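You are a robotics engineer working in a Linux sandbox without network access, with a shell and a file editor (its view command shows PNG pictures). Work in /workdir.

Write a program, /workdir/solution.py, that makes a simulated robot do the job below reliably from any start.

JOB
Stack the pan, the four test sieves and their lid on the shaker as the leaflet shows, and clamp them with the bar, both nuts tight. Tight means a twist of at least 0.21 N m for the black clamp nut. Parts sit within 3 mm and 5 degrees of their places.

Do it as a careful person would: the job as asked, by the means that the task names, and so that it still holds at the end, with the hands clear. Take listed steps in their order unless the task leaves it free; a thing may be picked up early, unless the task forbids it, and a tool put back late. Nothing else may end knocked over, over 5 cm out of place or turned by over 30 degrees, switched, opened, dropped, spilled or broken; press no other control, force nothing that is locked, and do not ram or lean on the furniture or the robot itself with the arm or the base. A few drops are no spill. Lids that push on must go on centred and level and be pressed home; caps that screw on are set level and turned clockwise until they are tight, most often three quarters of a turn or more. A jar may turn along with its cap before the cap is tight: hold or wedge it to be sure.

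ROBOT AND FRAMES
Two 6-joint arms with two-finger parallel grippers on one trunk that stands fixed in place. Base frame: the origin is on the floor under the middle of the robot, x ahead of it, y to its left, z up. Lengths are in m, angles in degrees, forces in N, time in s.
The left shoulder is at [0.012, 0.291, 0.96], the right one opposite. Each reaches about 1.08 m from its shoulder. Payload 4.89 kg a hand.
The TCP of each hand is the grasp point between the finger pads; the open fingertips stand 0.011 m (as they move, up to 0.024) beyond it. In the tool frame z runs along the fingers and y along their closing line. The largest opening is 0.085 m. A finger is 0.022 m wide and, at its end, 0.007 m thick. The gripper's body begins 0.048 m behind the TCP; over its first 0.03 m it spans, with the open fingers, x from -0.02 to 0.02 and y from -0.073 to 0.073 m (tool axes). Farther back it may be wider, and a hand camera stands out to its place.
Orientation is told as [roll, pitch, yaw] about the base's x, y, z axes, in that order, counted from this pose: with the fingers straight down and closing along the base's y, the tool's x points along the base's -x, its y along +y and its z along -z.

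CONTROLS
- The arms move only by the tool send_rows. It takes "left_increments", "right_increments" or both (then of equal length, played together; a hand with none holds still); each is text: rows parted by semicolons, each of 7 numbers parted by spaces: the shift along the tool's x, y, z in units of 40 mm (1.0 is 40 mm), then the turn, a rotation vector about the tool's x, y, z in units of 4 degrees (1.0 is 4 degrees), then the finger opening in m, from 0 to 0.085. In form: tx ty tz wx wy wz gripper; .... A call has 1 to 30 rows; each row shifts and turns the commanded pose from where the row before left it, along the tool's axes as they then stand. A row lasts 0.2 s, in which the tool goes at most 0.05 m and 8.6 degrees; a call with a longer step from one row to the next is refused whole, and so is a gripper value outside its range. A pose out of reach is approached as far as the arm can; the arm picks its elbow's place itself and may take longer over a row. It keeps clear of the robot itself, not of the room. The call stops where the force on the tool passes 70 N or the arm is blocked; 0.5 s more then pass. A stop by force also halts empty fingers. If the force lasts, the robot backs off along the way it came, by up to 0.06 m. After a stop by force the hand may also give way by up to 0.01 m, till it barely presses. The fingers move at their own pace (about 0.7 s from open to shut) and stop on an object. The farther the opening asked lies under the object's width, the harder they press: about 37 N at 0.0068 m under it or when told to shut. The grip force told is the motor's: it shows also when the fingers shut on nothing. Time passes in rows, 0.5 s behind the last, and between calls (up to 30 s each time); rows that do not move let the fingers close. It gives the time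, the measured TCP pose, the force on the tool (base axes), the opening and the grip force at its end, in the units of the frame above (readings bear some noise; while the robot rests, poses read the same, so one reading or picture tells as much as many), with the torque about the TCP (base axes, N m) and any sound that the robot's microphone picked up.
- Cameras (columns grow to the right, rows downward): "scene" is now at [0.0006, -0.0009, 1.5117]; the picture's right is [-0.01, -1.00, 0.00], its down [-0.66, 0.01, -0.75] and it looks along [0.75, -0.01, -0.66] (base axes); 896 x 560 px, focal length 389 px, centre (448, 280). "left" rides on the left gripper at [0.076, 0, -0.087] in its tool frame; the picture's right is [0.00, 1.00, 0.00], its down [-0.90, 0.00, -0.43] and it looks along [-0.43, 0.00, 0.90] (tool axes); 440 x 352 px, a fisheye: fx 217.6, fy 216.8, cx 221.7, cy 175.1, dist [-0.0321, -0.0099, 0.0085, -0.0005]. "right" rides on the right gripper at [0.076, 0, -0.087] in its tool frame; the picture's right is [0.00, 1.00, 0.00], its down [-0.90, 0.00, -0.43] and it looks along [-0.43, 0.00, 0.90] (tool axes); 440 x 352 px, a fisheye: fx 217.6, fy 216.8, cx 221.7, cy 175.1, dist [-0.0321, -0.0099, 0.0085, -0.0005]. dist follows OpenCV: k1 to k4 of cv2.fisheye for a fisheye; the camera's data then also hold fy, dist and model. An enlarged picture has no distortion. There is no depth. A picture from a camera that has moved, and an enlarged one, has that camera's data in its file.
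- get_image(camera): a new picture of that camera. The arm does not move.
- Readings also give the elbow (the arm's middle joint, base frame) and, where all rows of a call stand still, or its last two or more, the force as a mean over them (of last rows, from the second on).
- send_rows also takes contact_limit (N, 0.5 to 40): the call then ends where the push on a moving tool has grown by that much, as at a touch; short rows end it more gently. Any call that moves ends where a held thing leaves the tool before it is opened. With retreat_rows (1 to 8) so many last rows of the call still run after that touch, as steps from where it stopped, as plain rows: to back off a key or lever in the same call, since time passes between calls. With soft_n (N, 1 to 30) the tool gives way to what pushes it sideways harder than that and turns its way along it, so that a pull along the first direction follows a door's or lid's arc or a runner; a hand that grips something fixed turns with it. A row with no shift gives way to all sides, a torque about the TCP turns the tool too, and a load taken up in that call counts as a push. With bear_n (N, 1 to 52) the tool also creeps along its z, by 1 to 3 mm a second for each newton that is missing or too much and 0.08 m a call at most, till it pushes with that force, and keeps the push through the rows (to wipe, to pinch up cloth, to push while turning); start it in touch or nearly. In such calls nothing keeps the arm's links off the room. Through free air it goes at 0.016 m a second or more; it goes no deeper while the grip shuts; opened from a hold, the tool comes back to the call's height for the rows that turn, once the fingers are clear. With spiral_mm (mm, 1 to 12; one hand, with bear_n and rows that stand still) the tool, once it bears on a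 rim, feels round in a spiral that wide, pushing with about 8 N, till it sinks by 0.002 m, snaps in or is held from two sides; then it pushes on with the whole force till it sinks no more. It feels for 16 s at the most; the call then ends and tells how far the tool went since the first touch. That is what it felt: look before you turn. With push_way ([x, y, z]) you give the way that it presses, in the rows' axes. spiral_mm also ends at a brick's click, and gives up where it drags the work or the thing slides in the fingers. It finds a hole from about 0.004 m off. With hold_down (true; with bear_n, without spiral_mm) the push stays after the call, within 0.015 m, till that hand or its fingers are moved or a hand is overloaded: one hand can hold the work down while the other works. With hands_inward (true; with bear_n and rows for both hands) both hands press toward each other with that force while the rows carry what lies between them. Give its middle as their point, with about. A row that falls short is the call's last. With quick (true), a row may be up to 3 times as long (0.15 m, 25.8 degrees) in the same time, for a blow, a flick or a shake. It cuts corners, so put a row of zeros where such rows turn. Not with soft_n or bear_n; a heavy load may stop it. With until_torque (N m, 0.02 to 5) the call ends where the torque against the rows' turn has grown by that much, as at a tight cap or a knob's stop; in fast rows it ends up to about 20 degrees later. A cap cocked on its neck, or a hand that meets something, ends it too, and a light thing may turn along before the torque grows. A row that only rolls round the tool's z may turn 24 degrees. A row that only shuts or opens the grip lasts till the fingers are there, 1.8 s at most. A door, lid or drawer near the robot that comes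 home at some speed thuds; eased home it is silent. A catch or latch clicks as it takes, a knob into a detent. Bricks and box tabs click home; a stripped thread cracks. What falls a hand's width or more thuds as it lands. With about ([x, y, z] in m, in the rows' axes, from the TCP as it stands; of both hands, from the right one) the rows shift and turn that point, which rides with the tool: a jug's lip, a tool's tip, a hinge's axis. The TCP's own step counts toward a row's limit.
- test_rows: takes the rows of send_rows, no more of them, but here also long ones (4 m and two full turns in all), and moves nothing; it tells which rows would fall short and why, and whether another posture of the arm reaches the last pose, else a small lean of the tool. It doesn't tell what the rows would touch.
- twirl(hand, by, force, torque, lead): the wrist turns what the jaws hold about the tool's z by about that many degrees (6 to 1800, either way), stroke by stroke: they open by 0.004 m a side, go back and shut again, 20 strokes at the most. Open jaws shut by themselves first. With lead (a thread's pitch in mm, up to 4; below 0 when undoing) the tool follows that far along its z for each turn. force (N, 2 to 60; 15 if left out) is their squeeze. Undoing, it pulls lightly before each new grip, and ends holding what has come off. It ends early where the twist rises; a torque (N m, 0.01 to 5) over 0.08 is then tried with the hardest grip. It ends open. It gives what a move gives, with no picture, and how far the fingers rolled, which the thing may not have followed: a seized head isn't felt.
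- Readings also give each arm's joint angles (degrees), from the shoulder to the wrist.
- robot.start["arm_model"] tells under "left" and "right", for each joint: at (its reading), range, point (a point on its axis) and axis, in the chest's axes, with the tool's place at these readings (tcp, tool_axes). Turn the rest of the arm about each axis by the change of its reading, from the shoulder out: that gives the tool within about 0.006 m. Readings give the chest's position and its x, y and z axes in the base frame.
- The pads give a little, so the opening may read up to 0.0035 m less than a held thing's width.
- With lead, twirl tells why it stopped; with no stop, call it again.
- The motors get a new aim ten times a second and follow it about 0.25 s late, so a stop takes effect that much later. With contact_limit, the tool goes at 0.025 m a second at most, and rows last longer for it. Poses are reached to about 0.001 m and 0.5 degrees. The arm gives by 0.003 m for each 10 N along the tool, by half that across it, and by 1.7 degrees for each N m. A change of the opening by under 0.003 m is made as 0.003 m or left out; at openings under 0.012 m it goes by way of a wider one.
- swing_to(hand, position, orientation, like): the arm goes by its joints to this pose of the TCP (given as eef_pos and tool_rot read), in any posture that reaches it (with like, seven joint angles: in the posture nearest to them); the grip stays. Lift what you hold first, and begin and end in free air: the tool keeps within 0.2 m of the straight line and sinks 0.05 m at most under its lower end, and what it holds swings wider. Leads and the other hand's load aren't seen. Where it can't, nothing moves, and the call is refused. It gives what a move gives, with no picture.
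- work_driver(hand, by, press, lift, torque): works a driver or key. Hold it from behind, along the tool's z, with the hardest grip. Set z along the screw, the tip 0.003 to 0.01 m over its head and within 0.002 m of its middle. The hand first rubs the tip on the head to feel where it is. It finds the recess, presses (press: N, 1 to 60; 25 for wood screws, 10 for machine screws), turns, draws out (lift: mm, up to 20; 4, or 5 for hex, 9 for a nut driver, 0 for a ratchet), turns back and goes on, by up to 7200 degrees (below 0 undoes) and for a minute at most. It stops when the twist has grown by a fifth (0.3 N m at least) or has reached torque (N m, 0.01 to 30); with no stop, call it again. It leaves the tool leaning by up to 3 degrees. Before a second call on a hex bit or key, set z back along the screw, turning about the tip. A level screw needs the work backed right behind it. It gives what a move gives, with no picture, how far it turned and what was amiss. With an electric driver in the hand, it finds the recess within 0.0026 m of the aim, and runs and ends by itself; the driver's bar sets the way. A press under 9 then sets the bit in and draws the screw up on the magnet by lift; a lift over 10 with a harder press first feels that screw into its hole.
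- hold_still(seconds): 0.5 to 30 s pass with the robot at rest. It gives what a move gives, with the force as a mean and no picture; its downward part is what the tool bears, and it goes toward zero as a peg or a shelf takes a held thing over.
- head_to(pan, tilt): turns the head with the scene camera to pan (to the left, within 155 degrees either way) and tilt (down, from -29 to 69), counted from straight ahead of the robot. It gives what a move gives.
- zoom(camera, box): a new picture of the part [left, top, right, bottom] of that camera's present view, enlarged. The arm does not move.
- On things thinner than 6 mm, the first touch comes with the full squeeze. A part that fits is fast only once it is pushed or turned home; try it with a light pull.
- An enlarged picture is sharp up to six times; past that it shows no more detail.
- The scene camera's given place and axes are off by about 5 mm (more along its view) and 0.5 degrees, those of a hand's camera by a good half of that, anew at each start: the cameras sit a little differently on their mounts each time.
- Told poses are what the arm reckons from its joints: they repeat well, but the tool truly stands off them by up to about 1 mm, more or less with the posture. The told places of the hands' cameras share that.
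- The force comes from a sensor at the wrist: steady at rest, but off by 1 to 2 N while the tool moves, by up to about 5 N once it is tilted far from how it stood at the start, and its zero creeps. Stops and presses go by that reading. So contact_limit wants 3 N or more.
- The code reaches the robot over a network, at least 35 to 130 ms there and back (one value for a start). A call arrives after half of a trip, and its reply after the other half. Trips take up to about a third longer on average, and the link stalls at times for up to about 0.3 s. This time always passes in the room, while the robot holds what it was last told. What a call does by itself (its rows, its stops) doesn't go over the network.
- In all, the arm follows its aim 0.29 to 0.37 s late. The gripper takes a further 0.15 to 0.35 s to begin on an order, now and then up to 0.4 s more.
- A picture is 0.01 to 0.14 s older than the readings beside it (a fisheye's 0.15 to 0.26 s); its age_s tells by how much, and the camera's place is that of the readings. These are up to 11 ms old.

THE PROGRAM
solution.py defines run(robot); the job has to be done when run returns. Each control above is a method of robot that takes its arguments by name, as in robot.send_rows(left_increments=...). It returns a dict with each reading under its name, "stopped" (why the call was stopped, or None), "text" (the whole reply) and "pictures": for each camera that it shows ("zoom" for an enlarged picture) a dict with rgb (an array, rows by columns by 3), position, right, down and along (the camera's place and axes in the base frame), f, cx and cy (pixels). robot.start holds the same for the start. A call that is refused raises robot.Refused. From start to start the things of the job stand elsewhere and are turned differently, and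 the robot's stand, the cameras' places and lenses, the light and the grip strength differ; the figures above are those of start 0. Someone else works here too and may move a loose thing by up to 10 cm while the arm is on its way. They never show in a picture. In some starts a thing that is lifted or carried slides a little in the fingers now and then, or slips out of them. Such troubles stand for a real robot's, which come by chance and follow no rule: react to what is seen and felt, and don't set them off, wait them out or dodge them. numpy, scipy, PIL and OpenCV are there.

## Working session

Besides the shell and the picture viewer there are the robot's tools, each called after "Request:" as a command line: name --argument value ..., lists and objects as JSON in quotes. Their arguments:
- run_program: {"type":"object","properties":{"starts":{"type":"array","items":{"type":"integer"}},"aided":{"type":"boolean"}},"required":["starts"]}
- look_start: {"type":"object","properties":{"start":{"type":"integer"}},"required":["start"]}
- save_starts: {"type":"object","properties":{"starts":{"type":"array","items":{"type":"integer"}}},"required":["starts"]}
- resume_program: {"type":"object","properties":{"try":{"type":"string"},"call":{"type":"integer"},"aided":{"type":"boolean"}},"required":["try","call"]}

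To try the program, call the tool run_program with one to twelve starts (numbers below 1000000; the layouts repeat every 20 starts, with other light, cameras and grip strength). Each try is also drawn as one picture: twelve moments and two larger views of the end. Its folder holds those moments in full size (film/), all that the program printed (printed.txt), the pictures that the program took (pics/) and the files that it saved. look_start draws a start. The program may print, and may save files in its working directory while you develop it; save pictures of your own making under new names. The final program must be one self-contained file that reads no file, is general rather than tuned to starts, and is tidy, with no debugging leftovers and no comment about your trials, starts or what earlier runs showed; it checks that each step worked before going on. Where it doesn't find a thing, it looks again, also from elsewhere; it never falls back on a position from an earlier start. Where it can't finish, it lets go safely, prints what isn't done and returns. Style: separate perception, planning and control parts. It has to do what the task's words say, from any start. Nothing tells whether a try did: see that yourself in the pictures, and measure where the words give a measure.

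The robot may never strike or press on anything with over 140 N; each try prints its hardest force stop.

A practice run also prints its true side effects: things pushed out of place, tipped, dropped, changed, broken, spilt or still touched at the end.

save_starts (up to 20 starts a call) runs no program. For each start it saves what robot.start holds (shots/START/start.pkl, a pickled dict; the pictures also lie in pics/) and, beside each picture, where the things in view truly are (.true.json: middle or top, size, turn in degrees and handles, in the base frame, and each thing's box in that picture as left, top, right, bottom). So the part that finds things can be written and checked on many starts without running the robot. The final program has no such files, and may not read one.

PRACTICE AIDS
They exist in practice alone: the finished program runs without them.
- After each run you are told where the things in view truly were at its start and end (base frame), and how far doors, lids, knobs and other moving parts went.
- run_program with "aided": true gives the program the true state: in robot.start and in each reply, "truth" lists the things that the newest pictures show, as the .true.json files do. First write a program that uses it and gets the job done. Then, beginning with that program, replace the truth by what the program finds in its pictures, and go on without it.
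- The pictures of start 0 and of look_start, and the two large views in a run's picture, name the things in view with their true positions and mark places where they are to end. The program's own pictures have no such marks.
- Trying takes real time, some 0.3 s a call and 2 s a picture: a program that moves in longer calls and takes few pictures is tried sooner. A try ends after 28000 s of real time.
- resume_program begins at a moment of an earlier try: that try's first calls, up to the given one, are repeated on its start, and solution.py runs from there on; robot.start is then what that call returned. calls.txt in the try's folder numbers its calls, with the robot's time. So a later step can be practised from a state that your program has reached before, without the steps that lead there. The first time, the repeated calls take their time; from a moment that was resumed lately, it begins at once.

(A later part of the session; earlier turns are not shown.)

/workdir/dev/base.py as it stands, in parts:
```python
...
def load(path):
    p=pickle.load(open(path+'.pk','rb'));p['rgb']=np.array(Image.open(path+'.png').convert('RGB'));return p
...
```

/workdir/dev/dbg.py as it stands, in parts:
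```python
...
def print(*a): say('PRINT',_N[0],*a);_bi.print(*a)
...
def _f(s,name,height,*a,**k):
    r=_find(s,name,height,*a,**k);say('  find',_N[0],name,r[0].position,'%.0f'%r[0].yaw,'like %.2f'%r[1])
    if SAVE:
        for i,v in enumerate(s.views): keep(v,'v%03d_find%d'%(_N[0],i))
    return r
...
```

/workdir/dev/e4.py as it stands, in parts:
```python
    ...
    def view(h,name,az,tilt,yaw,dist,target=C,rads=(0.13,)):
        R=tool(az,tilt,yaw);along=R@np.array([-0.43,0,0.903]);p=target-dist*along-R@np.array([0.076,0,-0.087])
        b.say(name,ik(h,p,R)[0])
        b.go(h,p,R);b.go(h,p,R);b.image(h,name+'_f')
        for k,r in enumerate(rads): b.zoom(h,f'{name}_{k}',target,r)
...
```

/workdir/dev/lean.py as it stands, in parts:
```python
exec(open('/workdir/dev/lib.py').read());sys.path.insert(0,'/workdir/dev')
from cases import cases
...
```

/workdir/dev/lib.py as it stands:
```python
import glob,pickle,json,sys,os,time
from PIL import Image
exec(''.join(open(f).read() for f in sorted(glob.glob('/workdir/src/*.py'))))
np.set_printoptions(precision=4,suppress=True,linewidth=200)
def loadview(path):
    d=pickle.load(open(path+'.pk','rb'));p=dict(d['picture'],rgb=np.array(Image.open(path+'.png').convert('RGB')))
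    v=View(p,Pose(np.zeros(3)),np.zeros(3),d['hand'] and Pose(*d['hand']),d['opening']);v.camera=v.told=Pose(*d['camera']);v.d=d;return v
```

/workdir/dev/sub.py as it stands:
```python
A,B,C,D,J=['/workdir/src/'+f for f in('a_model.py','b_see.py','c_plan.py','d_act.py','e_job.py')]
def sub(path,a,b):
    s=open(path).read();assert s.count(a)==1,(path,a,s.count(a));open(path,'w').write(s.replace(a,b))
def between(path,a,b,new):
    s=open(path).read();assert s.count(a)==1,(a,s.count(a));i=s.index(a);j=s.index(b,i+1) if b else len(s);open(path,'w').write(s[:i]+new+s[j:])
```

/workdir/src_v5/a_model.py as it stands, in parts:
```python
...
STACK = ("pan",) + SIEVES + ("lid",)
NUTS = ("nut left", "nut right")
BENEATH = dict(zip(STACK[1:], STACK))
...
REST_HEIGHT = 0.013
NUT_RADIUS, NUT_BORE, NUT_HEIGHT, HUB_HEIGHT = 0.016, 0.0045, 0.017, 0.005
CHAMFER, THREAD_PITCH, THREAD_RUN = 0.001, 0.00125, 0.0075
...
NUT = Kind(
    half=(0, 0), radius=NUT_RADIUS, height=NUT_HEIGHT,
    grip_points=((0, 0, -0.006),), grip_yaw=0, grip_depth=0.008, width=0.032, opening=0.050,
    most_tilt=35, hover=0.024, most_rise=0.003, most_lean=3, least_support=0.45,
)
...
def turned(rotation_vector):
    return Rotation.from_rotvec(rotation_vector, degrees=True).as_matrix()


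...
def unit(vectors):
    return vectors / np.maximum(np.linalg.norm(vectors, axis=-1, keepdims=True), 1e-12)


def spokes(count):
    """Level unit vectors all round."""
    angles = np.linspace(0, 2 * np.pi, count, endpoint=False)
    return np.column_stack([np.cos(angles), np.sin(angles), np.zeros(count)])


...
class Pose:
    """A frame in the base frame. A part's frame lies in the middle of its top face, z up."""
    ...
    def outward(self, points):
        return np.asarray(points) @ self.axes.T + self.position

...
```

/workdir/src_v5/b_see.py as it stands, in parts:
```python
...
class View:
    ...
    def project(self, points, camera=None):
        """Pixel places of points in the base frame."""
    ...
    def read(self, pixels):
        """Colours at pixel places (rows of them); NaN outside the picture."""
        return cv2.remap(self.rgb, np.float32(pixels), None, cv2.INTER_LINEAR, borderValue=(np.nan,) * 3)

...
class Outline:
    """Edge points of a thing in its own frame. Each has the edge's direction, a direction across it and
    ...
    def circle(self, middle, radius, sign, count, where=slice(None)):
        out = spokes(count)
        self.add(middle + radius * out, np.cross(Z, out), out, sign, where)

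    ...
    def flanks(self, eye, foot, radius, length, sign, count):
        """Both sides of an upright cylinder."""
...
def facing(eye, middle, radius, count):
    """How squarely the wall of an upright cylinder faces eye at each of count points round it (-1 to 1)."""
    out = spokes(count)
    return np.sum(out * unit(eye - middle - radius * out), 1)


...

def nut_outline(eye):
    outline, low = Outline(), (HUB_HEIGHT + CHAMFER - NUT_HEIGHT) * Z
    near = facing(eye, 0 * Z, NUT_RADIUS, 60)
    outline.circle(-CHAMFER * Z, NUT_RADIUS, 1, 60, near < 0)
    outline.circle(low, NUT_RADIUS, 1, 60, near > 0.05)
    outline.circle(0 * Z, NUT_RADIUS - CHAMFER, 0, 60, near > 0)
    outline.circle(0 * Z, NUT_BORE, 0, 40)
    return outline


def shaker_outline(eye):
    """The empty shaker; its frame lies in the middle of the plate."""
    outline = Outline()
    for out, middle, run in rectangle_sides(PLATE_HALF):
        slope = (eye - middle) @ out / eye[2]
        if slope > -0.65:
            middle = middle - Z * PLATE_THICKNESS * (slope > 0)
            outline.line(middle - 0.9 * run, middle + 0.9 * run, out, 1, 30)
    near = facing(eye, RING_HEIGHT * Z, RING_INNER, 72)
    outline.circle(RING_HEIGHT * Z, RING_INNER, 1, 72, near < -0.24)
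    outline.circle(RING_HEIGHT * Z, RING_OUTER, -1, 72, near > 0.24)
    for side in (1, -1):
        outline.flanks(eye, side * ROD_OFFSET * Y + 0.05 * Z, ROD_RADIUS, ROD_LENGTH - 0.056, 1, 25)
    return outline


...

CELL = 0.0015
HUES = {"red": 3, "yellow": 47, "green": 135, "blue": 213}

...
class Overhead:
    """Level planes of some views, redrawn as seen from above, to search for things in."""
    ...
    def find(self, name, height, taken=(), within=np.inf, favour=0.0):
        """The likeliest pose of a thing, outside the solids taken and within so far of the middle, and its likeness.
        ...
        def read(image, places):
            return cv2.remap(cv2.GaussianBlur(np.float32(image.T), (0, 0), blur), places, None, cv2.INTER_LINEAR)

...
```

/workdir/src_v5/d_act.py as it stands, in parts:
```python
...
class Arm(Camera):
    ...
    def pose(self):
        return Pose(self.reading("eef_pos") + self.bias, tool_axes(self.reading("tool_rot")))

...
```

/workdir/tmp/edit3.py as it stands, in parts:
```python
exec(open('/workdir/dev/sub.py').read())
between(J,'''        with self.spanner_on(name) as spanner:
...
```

View /workdir/tmp/a.png

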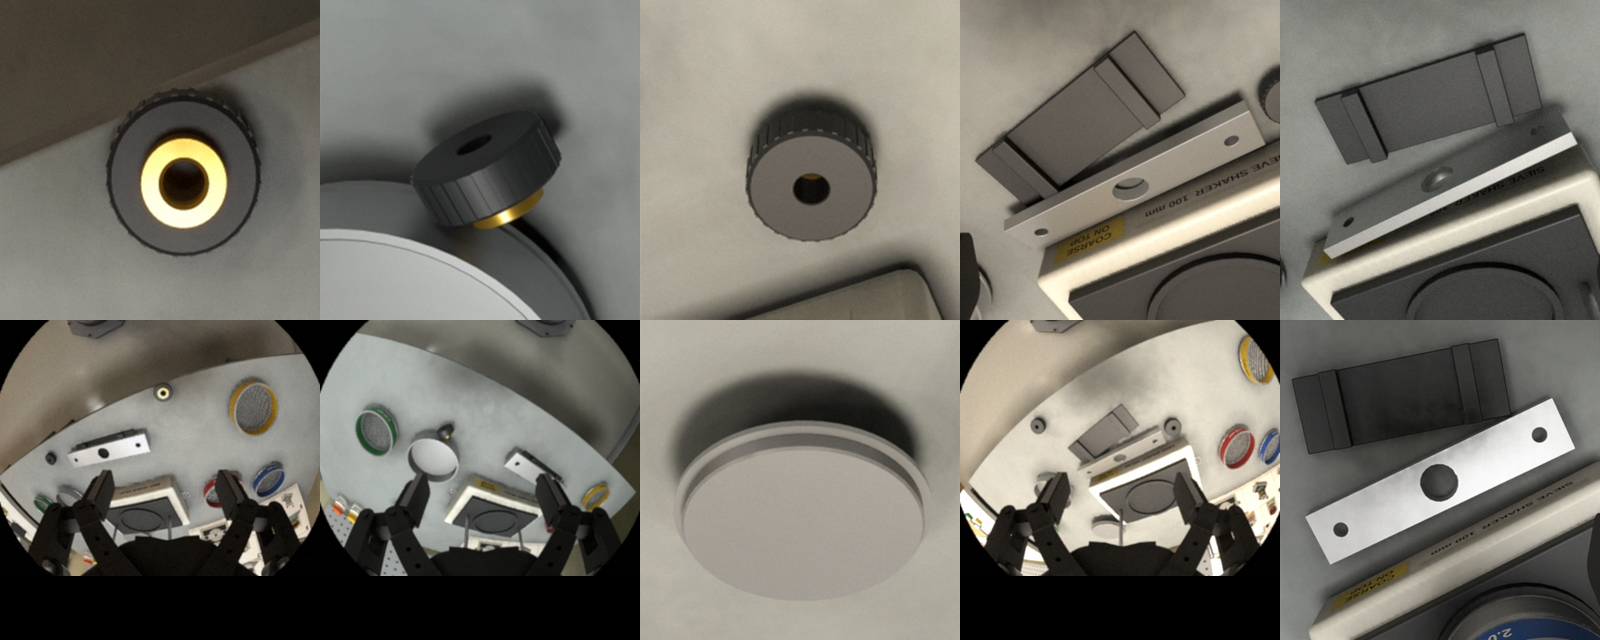

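```bash
cd /workdir; for s in 100 103; do grep -A40 "DROP.* bar" runs/037_start$s/log.txt | grep "find\|fit\|lean" | head -4 | cut -c1-170; done; grep -A200 "DROP.* bar" runs/037_start101/log.txt | grep "find\|fit\|lean\|PLAN\|PRINT" | head -16 | cut -c1-170
python3 - <<'E'
exec(open('dev/sub.py').read())
sub(A,'NUT_RADIUS, NUT_BORE, NUT_HEIGHT, HUB_HEIGHT = 0.016, 0.0045, 0.017, 0.005','NUT_RADIUS, NUT_BORE, NUT_HEIGHT, HUB_RADIUS, HUB_HEIGHT = 0.016, 0.0045, 0.017, 0.009, 0.005\nNUT_BAND = NUT_HEIGHT - HUB_HEIGHT')
between(B,'def nut_outline(eye):','def shaker_outline','''def nut_outline(eye):
    outline, middle = Outline(), -NUT_BAND / 2 * Z
    face = -middle * np.sign(eye[2] - middle[2])
    edge, near = face - CHAMFER * unit(face), facing(eye, 0 * Z, NUT_RADIUS, 60)
    outline.circle(middle + edge, NUT_RADIUS, 1, 60, near < 0)
    outline.circle(middle - edge, NUT_RADIUS, 1, 60, near > 0.05)
    outline.circle(middle + face, NUT_RADIUS - CHAMFER, 0, 60, near > 0)
    outline.circle(0 * Z if face[2] > 0 else -NUT_HEIGHT * Z, NUT_BORE, 0, 40)
    if face[2] < 0 or near.max() > 0.85:
        outline.circle(-NUT_HEIGHT * Z, HUB_RADIUS, 0, 60, (near > 0.6) | (face[2] < 0))
    if near.max() > 0.85:
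        outline.flanks(eye, middle - 0.004 * Z, NUT_RADIUS, 0.008, 1, 10)
    return outline


''')
sub(B,'''CELL = 0.0015
''','''def fit_fallen_nut(view, kind, pose, *freedom):
    """A nut on the bench that may lie on its head or on its side; pose is where it would stand upright."""
    middle = pose.outward(-NUT_BAND / 2 * Z)
    ray = middle - view.camera.position
    lies = [(180 * X, -HUB_HEIGHT)] + [(90 * way, NUT_RADIUS - NUT_BAND / 2 - HUB_HEIGHT) for way in spokes(16)]
    starts = [Pose(middle + ray * rise / ray[2], turned(turn)) @ Pose(NUT_BAND / 2 * Z) for turn, rise in lies]
    upright = fit_part(view, kind, pose, *freedom)
    fallen = max((fit_part(view, kind, start, 0.003, 2 if start.lean > 135 else 7) for start in starts), key=lambda fit: fit.support)
    return fallen if fallen.support > upright.support + 0.03 else upright


CELL = 0.0015
''')
E
cat > dev/nuts.py <<'E'
exec(open('/workdir/dev/lib.py').read())
def both(v,p,fr):
    global fit_part
    L=[];o=fit_part
    def f(*a): r=o(*a);L.append(r);return r
    fit_part=f;t=time.time();r=fit_fallen_nut(v,NUT,p,*fr);t=time.time()-t;fit_part=o
    side=max(L[2:],key=lambda f:f.support)
    return r,'up %.2f head %.2f side %.2f -> lean %.0f %.1fs'%(L[0].support,L[1].support,side.support,r.pose.lean,t)
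for f in sorted(glob.glob('/workdir/runs/038*/z_nut*.pk')):
    v=loadview(f[:-3]);w=loadview(f[:-3].replace('z_nut','t_nut'));c=v.camera
    T=[t for t in v.d['truth'] if 'nut' in t['name']]
    if not T: continue
    t=min(T,key=lambda t:np.linalg.norm(v.project(np.array(t['centre']))-np.array(v.rgb.shape[1::-1])/2))
    p,l=Overhead([w],t['centre'][:2],(.04,.04)).find('nut left',.757)
    r,s=both(v,p,(.0025,3,.005));print(f[-22:],'tilt',t['tilt'],'like %.2f'%l,s,np.round((r.pose.outward(-.0085*Z)-t['centre'])*1000,1))
fs=[f for p in sys.argv[1].split(',') for f in sorted(glob.glob(f'/workdir/runs/{p}/v*_nut0.pk'))]
for f in fs:
    d=pickle.load(open(f,'rb'))
    if d['freedom'] is None or d['start'][0][2]>.77: continue
    v=loadview(f[:-3]);r,s=both(v,Pose(*d['start']),(d['freedom'][0],d['freedom'][3],d['freedom'][2]));print(f[-22:],s)
E
python3 dev/nuts.py '037_start101,029_start5[0-6]'
```

```text
  find 298 bar [0.8673 0.0113 0.9385] 48 like 0.27
  leaning 300 bar [0.7459 0.0874 0.9868] lean 47 like 0.57
  find 302 bar [0.7522 0.058  0.7625] -3 like 0.93
  fit 303 bar at [0.7565 0.0531 0.7498] d [  4.3  -4.9 -12.6] [-0.1 -0.7  0.7] lean 0.7 sup 0.87 err [-0.5 -0.9 -0.2] tilt 0
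  find 290 bar [0.8675 0.0158 0.9381] 48 like 0.24
  leaning 292 bar [0.7502 0.0853 0.9772] lean 45 like 0.61
  find 294 bar [0.756  0.053  0.7621] -3 like 0.92
  fit 295 bar at [0.761  0.0519 0.7497] d [  4.9  -1.1 -12.4] [ 0.  -1.4  0.5] lean 1.4 sup 0.84 err [-0.  -0.1 -0.3] tilt 0
PRINT 317 ; trying again
  find 322 bar [0.8633 0.0158 0.9389] 39 like 0.24
  leaning 324 bar [0.8502 0.0307 0.9588] lean 24 like 0.44
  find 326 bar [0.7219 0.0444 0.7629] -39 like 0.89
  fit 327 bar at [0.7208 0.0447 0.7612] d [-1.   0.3 -1.7] [-1.7 -2.5 -0.3] lean 3.0 sup 0.59 err [-0.2  2.7 -2.8] tilt 165
PLAN bar left cost 2.43 tool [ 0. 20. 51.] [ 0. 20. 90.]
  fit 330 rod at [0.875  0.0523 0.7934] d [-1.3  1.   1.1] [ 0.   0.  -0.1] lean 0.0 sup 0.65 
  find 332 bar [0.7228 0.0437 0.7629] -39 like 1.01
  fit 333 bar at [0.7218 0.0444 0.7605] d [-1.   0.7 -2.4] [ 0.   0.  -0.3] lean 0.0 sup 0.63 err [ 0.8  2.4 -3.5] tilt 165
PRINT 336 the fingers missed the bar; trying again
  find 340 bar [0.7268 0.0359 0.7629] -33 like 0.95
  fit 341 bar at [0.7263 0.0363 0.7604] d [-0.5  0.4 -2.4] [-1.3 -2.8 -0.1] lean 3.1 sup 0.58 err [-1.7  3.3 -3.6] tilt 167
  fit 343 bar at [0.7286 0.0349 0.7623] d [ 2.3 -1.4  1.9] [-2.7 -4.1 -0.1] lean 7.9 sup 0.62 err [ 0.6  1.9 -1.7] tilt 167
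PLAN bar left cost 2.40 tool [ 0. 20. 57.] [ 0. 20. 90.]
  fit 346 rod at [0.8753 0.0522 0.7935] d [-1.   0.9  1.1] [ 0.   0.  -0.1] lean 0.0 sup 0.66 
  fit 348 bar at [0.728  0.0359 0.76  ] d [-0.6  0.9 -2.4] [ 1.8  2.7 -0.1] lean 4.7 sup 0.64 err [ 0.   2.9 -4. ] tilt 167
start106/z_nutleft0.pk tilt 0 like 1.00 up 0.66 head 0.36 side 0.39 -> lean 0 1.9s [1.2 1.4 1.6]
start106/z_nutleft1.pk tilt 0 like 0.89 up 0.62 head 0.35 side 0.39 -> lean 0 1.6s [0.9 0.9 1.4]
tart107/z_nutright0.pk tilt 90 like 0.72 up 0.28 head 0.27 side 0.41 -> lean 86 1.5s [ 2.4  1.2 -1.2]
start108/z_nutleft0.pk tilt 0 like 1.07 up 0.58 head 0.31 side 0.39 -> lean 0 1.7s [-0.9 -0.9 -0.3]
start108/z_nutleft1.pk tilt 0 like 1.02 up 0.73 head 0.30 side 0.42 -> lean 0 1.9s [-2.1 -2.3 -2.1]
start108/z_nutleft2.pk tilt 0 like 0.99 up 0.74 head 0.33 side 0.40 -> lean 0 2.2s [-1.9 -1.9 -2.4]
start109/z_nutleft0.pk tilt 180 like 0.54 up 0.69 head 0.66 side 0.39 -> lean 0 2.2s [ 2.4  4.4 -8.1]
_start101/v402_nut0.pk up 0.66 head 0.34 side 0.38 -> lean 0 2.3s
_start101/v414_nut0.pk up 0.64 head 0.64 side 0.37 -> lean 1 2.1s
_start101/v419_nut0.pk up 0.34 head 0.62 side 0.40 -> lean 179 2.2s
_start101/v424_nut0.pk up 0.63 head 0.68 side 0.42 -> lean 180 1.9s
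_start101/v429_nut0.pk up 0.34 head 0.62 side 0.40 -> lean 179 1.6s
_start101/v434_nut0.pk up 0.62 head 0.68 side 0.42 -> lean 180 1.5s
_start101/v439_nut0.pk up 0.51 head 0.63 side 0.40 -> lean 180 1.7s
_start101/v464_nut0.pk up 0.17 head 0.21 side 0.50 -> lean 88 1.2s
_start101/v474_nut0.pk up 0.20 head 0.20 side 0.29 -> lean 85 1.2s
_start101/v481_nut0.pk up 0.14 head 0.18 side 0.51 -> lean 89 1.2s
_start101/v498_nut0.pk up 0.23 head 0.20 side 0.29 -> lean 96 1.5s
_start101/v505_nut0.pk up 0.13 head 0.14 side 0.18 -> lean 91 1.9s
_start101/v511_nut0.pk up 0.13 head 0.13 side 0.21 -> lean 98 1.6s
_start101/v518_nut0.pk up 0.24 head 0.25 side 0.53 -> lean 90 1.7s
_start101/v523_nut0.pk up 0.22 head 0.22 side 0.55 -> lean 90 1.1s
9_start50/v177_nut0.pk up 0.69 head 0.33 side 0.35 -> lean 0 1.6s
9_start50/v197_nut0.pk up 0.73 head 0.30 side 0.39 -> lean 0 2.1s
9_start51/v194_nut0.pk up 0.69 head 0.32 side 0.36 -> lean 0 2.3s
9_start51/v214_nut0.pk up 0.74 head 0.35 side 0.39 -> lean 0 1.6s
9_start52/v180_nut0.pk up 0.69 head 0.34 side 0.33 -> lean 0 1.5s
9_start52/v200_nut0.pk up 0.67 head 0.33 side 0.36 -> lean 0 1.5s
9_start53/v180_nut0.pk up 0.71 head 0.32 side 0.35 -> lean 0 2.1s
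9_start53/v200_nut0.pk up 0.71 head 0.36 side 0.38 -> lean 0 2.1s
9_start54/v177_nut0.pk up 0.71 head 0.32 side 0.36 -> lean 0 1.6s
9_start54/v197_nut0.pk up 0.71 head 0.34 side 0.39 -> lean 0 1.5s
9_start55/v174_nut0.pk up 0.67 head 0.32 side 0.34 -> lean 0 1.6s
9_start55/v194_nut0.pk up 0.72 head 0.35 side 0.38 -> lean 0 1.6s
9_start56/v174_nut0.pk up 0.69 head 0.33 side 0.37 -> lean 0 1.6s
9_start56/v194_nut0.pk up 0.73 head 0.35 side 0.37 -> lean 0 1.7s
```

```bash
cd /workdir; ls; wc -l src/*.py; cat dev/build.sh; diff -r src src_v5 | head -150
```

```text
dev
pics
runs
shots
solution.py
src
src_v1
src_v2
src_v3
src_v4
src_v5
start0
tmp
  179 src/a_model.py
  431 src/b_see.py
  264 src/c_plan.py
  210 src/d_act.py
  442 src/e_job.py
 1526 total
#!/bin/bash
cd /workdir
if [ -z "$1" ]; then cat src/*.py > solution.py; else cat src/*.py dev/dbg.py "$@" > solution.py; fi
python3 -c "compile(open('solution.py').read(),'solution.py','exec')"
diff -r src/a_model.py src_v5/a_model.py
28,29c28
< NUT_RADIUS, NUT_BORE, NUT_HEIGHT, HUB_RADIUS, HUB_HEIGHT = 0.016, 0.0045, 0.017, 0.009, 0.005
< NUT_BAND = NUT_HEIGHT - HUB_HEIGHT
---
> NUT_RADIUS, NUT_BORE, NUT_HEIGHT, HUB_HEIGHT = 0.016, 0.0045, 0.017, 0.005
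diff -r src/b_see.py src_v5/b_see.py
132,142c132,137
<     outline, middle = Outline(), -NUT_BAND / 2 * Z
<     face = -middle * np.sign(eye[2] - middle[2])
<     edge, near = face - CHAMFER * unit(face), facing(eye, 0 * Z, NUT_RADIUS, 60)
<     outline.circle(middle + edge, NUT_RADIUS, 1, 60, near < 0)
<     outline.circle(middle - edge, NUT_RADIUS, 1, 60, near > 0.05)
<     outline.circle(middle + face, NUT_RADIUS - CHAMFER, 0, 60, near > 0)
<     outline.circle(0 * Z if face[2] > 0 else -NUT_HEIGHT * Z, NUT_BORE, 0, 40)
<     if face[2] < 0 or near.max() > 0.85:
<         outline.circle(-NUT_HEIGHT * Z, HUB_RADIUS, 0, 60, (near > 0.6) | (face[2] < 0))
<     if near.max() > 0.85:
<         outline.flanks(eye, middle - 0.004 * Z, NUT_RADIUS, 0.008, 1, 10)
---
>     outline, low = Outline(), (HUB_HEIGHT + CHAMFER - NUT_HEIGHT) * Z
>     near = facing(eye, 0 * Z, NUT_RADIUS, 60)
>     outline.circle(-CHAMFER * Z, NUT_RADIUS, 1, 60, near < 0)
>     outline.circle(low, NUT_RADIUS, 1, 60, near > 0.05)
>     outline.circle(0 * Z, NUT_RADIUS - CHAMFER, 0, 60, near > 0)
>     outline.circle(0 * Z, NUT_BORE, 0, 40)
270,280d264
< 
< 
< def fit_fallen_nut(view, kind, pose, *freedom):
<     """A nut on the bench that may lie on its head or on its side; pose is where it would stand upright."""
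<     middle = pose.outward(-NUT_BAND / 2 * Z)
<     ray = middle - view.camera.position
<     lies = [(180 * X, -HUB_HEIGHT)] + [(90 * way, NUT_RADIUS - NUT_BAND / 2 - HUB_HEIGHT) for way in spokes(16)]
<     starts = [Pose(middle + ray * rise / ray[2], turned(turn)) @ Pose(NUT_BAND / 2 * Z) for turn, rise in lies]
<     upright = fit_part(view, kind, pose, *freedom)
<     fallen = max((fit_part(view, kind, start, 0.003, 2 if start.lean > 135 else 7) for start in starts), key=lambda fit: fit.support)
<     return fallen if fallen.support > upright.support + 0.03 else upright
```

```bash
cd /workdir; cat src/a_model.py
```

```text
"""Stack the pan, the sieves and the lid on the shaker and clamp them with the bar and two nuts."""

import itertools
from contextlib import contextmanager, suppress
from dataclasses import dataclass, field

import cv2
import numpy as np
from scipy import ndimage
from scipy.spatial.transform import Rotation

# ======================================================================================
# The things of the job and the robot (m, degrees, N)
# ======================================================================================

SIEVES = ("blue", "green", "yellow", "red")
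STACK = ("pan",) + SIEVES + ("lid",)
NUTS = ("nut left", "nut right")
BENEATH = dict(zip(STACK[1:], STACK))

BENCH_HEIGHT = 0.74

RIM_OUTER, RIM_INNER, RIM_HEIGHT, FOOT_HEIGHT = 0.0525, 0.0499, 0.032, 0.007
SIEVE_BORE, SIEVE_DEPTH = 0.0492, 0.0229
LID_HEIGHT, LID_DISC, KNOB_RADIUS, KNOB_HEIGHT = 0.010, 0.003, 0.009, 0.024
BAR_HALF, BAR_HEIGHT, BAR_HOLE, BAR_WINDOW = (0.0188, 0.0918), 0.010, 0.0052, 0.0122
REST_HEIGHT = 0.013
NUT_RADIUS, NUT_BORE, NUT_HEIGHT, HUB_RADIUS, HUB_HEIGHT = 0.016, 0.0045, 0.017, 0.009, 0.005
NUT_BAND = NUT_HEIGHT - HUB_HEIGHT
CHAMFER, THREAD_PITCH, THREAD_RUN = 0.001, 0.00125, 0.0075
TIGHT = 0.21

PLATE_HEIGHT, PLATE_HALF, PLATE_THICKNESS = 0.0525, (0.0616, 0.0916), 0.008
BODY_HALF = (0.078, 0.108)
RING_INNER, RING_OUTER, RING_HEIGHT, RING_FLOOR = 0.050, 0.055, 0.0053, 0.0015
ROD_OFFSET, ROD_RADIUS, ROD_LENGTH = 0.074, 0.004, 0.1653

SIDE = {"left": 1, "right": -1}
ARM_BASE = np.array([0.06, 0.42, 0.96])
UPPER_ARM, FOREARM, WRIST_ASIDE, WRIST_AHEAD, WRIST_TO_TCP = 0.425, 0.392, 0.134, 0.100, 0.242
FINGER_HALF_WIDTH, FULLY_OPEN = 0.011, 0.085
CAMERA_PLACE, CAMERA_AXIS = np.array([0.076, 0.0, -0.087]), np.array([-0.43, 0.0, 0.903])

X, Y, Z = np.eye(3)
FINGERS_DOWN = np.diag([-1.0, 1.0, -1.0])

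# The leaflet's steps in their order: where the top face of each part rests, counted from the middle of the plate.
# A nut rests on the start of its thread.
SEATS = {name: (RING_FLOOR + RIM_HEIGHT + level * (RIM_HEIGHT - FOOT_HEIGHT)) * Z for level, name in enumerate(STACK[:-1])}
SEATS["lid"] = SEATS[SIEVES[-1]] + LID_DISC * Z
SEATS["bar"] = SEATS["lid"] + BAR_HEIGHT * Z
SEATS.update({nut: SEATS["bar"] + (NUT_HEIGHT + THREAD_RUN) * Z + side * ROD_OFFSET * Y for nut, side in zip(NUTS, (1, -1))})
SEARCH_ORDER = ("bar", *SIEVES, "lid", "pan", *NUTS)


@dataclass(frozen=True)
class Kind:
    """How one kind of part is shaped and held."""

    half: tuple  # the plan is this rectangle, widened all round by radius
    radius: float
    height: float
    grip_points: tuple  # where the pads meet it, in its own frame
    grip_yaw: float
    grip_depth: float  # how far the fingertips may go under a grip point
    width: float  # between the pads
    opening: float  # of the fingers on their way to it
    most_tilt: int  # of the fingers that hold it
    hover: float  # height over its seat from which it is lowered
    most_rise: float  # that it may seem to stand over its seat when it is in
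    most_lean: float  # likewise
    least_support: float  # that the edges in a picture give to its outline


WALL = (RIM_OUTER + SIEVE_BORE) / 2
RING = Kind(
    half=(0, 0), radius=RIM_OUTER, height=RIM_HEIGHT,
    grip_points=((0, WALL, -0.009), (0, -WALL, -0.009)), grip_yaw=0, grip_depth=0.0095, width=0.0032, opening=0.024,
    most_tilt=30, hover=0.020, most_rise=0.002, most_lean=1.5, least_support=0.5,
)
LID = Kind(
    half=(0, 0), radius=RIM_OUTER, height=LID_HEIGHT,
    grip_points=((0, 0, 0.012),), grip_yaw=0, grip_depth=0.008, width=0.018, opening=0.045,
    most_tilt=55, hover=0.020, most_rise=0.003, most_lean=3, least_support=0.33,
)
BAR = Kind(
    half=BAR_HALF, radius=0, height=BAR_HEIGHT,
    grip_points=((0, 0, -0.005),), grip_yaw=90, grip_depth=0.0025, width=0.038, opening=0.060,
    most_tilt=30, hover=0.042, most_rise=0.005, most_lean=4, least_support=0.42,
)
NUT = Kind(
    half=(0, 0), radius=NUT_RADIUS, height=NUT_HEIGHT,
    grip_points=((0, 0, -0.006),), grip_yaw=0, grip_depth=0.008, width=0.032, opening=0.050,
    most_tilt=35, hover=0.024, most_rise=0.003, most_lean=3, least_support=0.45,
)


def kind_of(name):
    return {"lid": LID, "bar": BAR, "nut": NUT}.get(name.split()[0], RING)


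class Trouble(Exception):
    """A step did not work."""


def turned(rotation_vector):
    return Rotation.from_rotvec(rotation_vector, degrees=True).as_matrix()


def turn_of(matrix):
    return Rotation.from_matrix(matrix).as_rotvec(degrees=True)


def unit(vectors):
    return vectors / np.maximum(np.linalg.norm(vectors, axis=-1, keepdims=True), 1e-12)


def spokes(count):
    """Level unit vectors all round."""
    angles = np.linspace(0, 2 * np.pi, count, endpoint=False)
    return np.column_stack([np.cos(angles), np.sin(angles), np.zeros(count)])


def wrapped(angle, period=360.0):
    return (angle + period / 2) % period - period / 2


def fingertip(opening):
    """How far the fingertips stand beyond the TCP."""
    return float(np.interp(opening, [0.003, 0.03, 0.05, 0.07, 0.085], [0.0242, 0.0237, 0.021, 0.0163, 0.011]))


@dataclass
class Pose:
    """A frame in the base frame. A part's frame lies in the middle of its top face, z up."""

    position: np.ndarray
    axes: np.ndarray = field(default_factory=lambda: np.eye(3))

    def __matmul__(self, other):
        return Pose(self.outward(other.position), self.axes @ other.axes)

    def inverse(self):
        return Pose(-self.position @ self.axes, self.axes.T)

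    def outward(self, points):
        return np.asarray(points) @ self.axes.T + self.position

    def inward(self, points):
        return (np.asarray(points) - self.position) @ self.axes

    def shifted(self, shift):
        return Pose(self.position + shift, self.axes)

    @property
    def up(self):
        return self.axes[:, 2]

    @property
    def yaw(self):
        return np.degrees(np.arctan2(-self.axes[0, 1], self.axes[1, 1]))

    @property
    def lean(self):
        return np.degrees(np.arccos(np.clip(self.axes[2, 2], -1, 1)))


def tool_axes(angles):
    """The tool's axes for [roll, pitch, yaw], one triple or many."""
    return Rotation.from_euler("xyz", angles, degrees=True).as_matrix() @ FINGERS_DOWN


def tool_angles(axes):
    return Rotation.from_matrix(axes @ FINGERS_DOWN).as_euler("xyz", degrees=True)


def tilted_tool(yaw, tilt):
    """Tool axes with a level closing line and the fingers tilted toward the direction yaw."""
    return tool_axes([0.0, -tilt, yaw])
```

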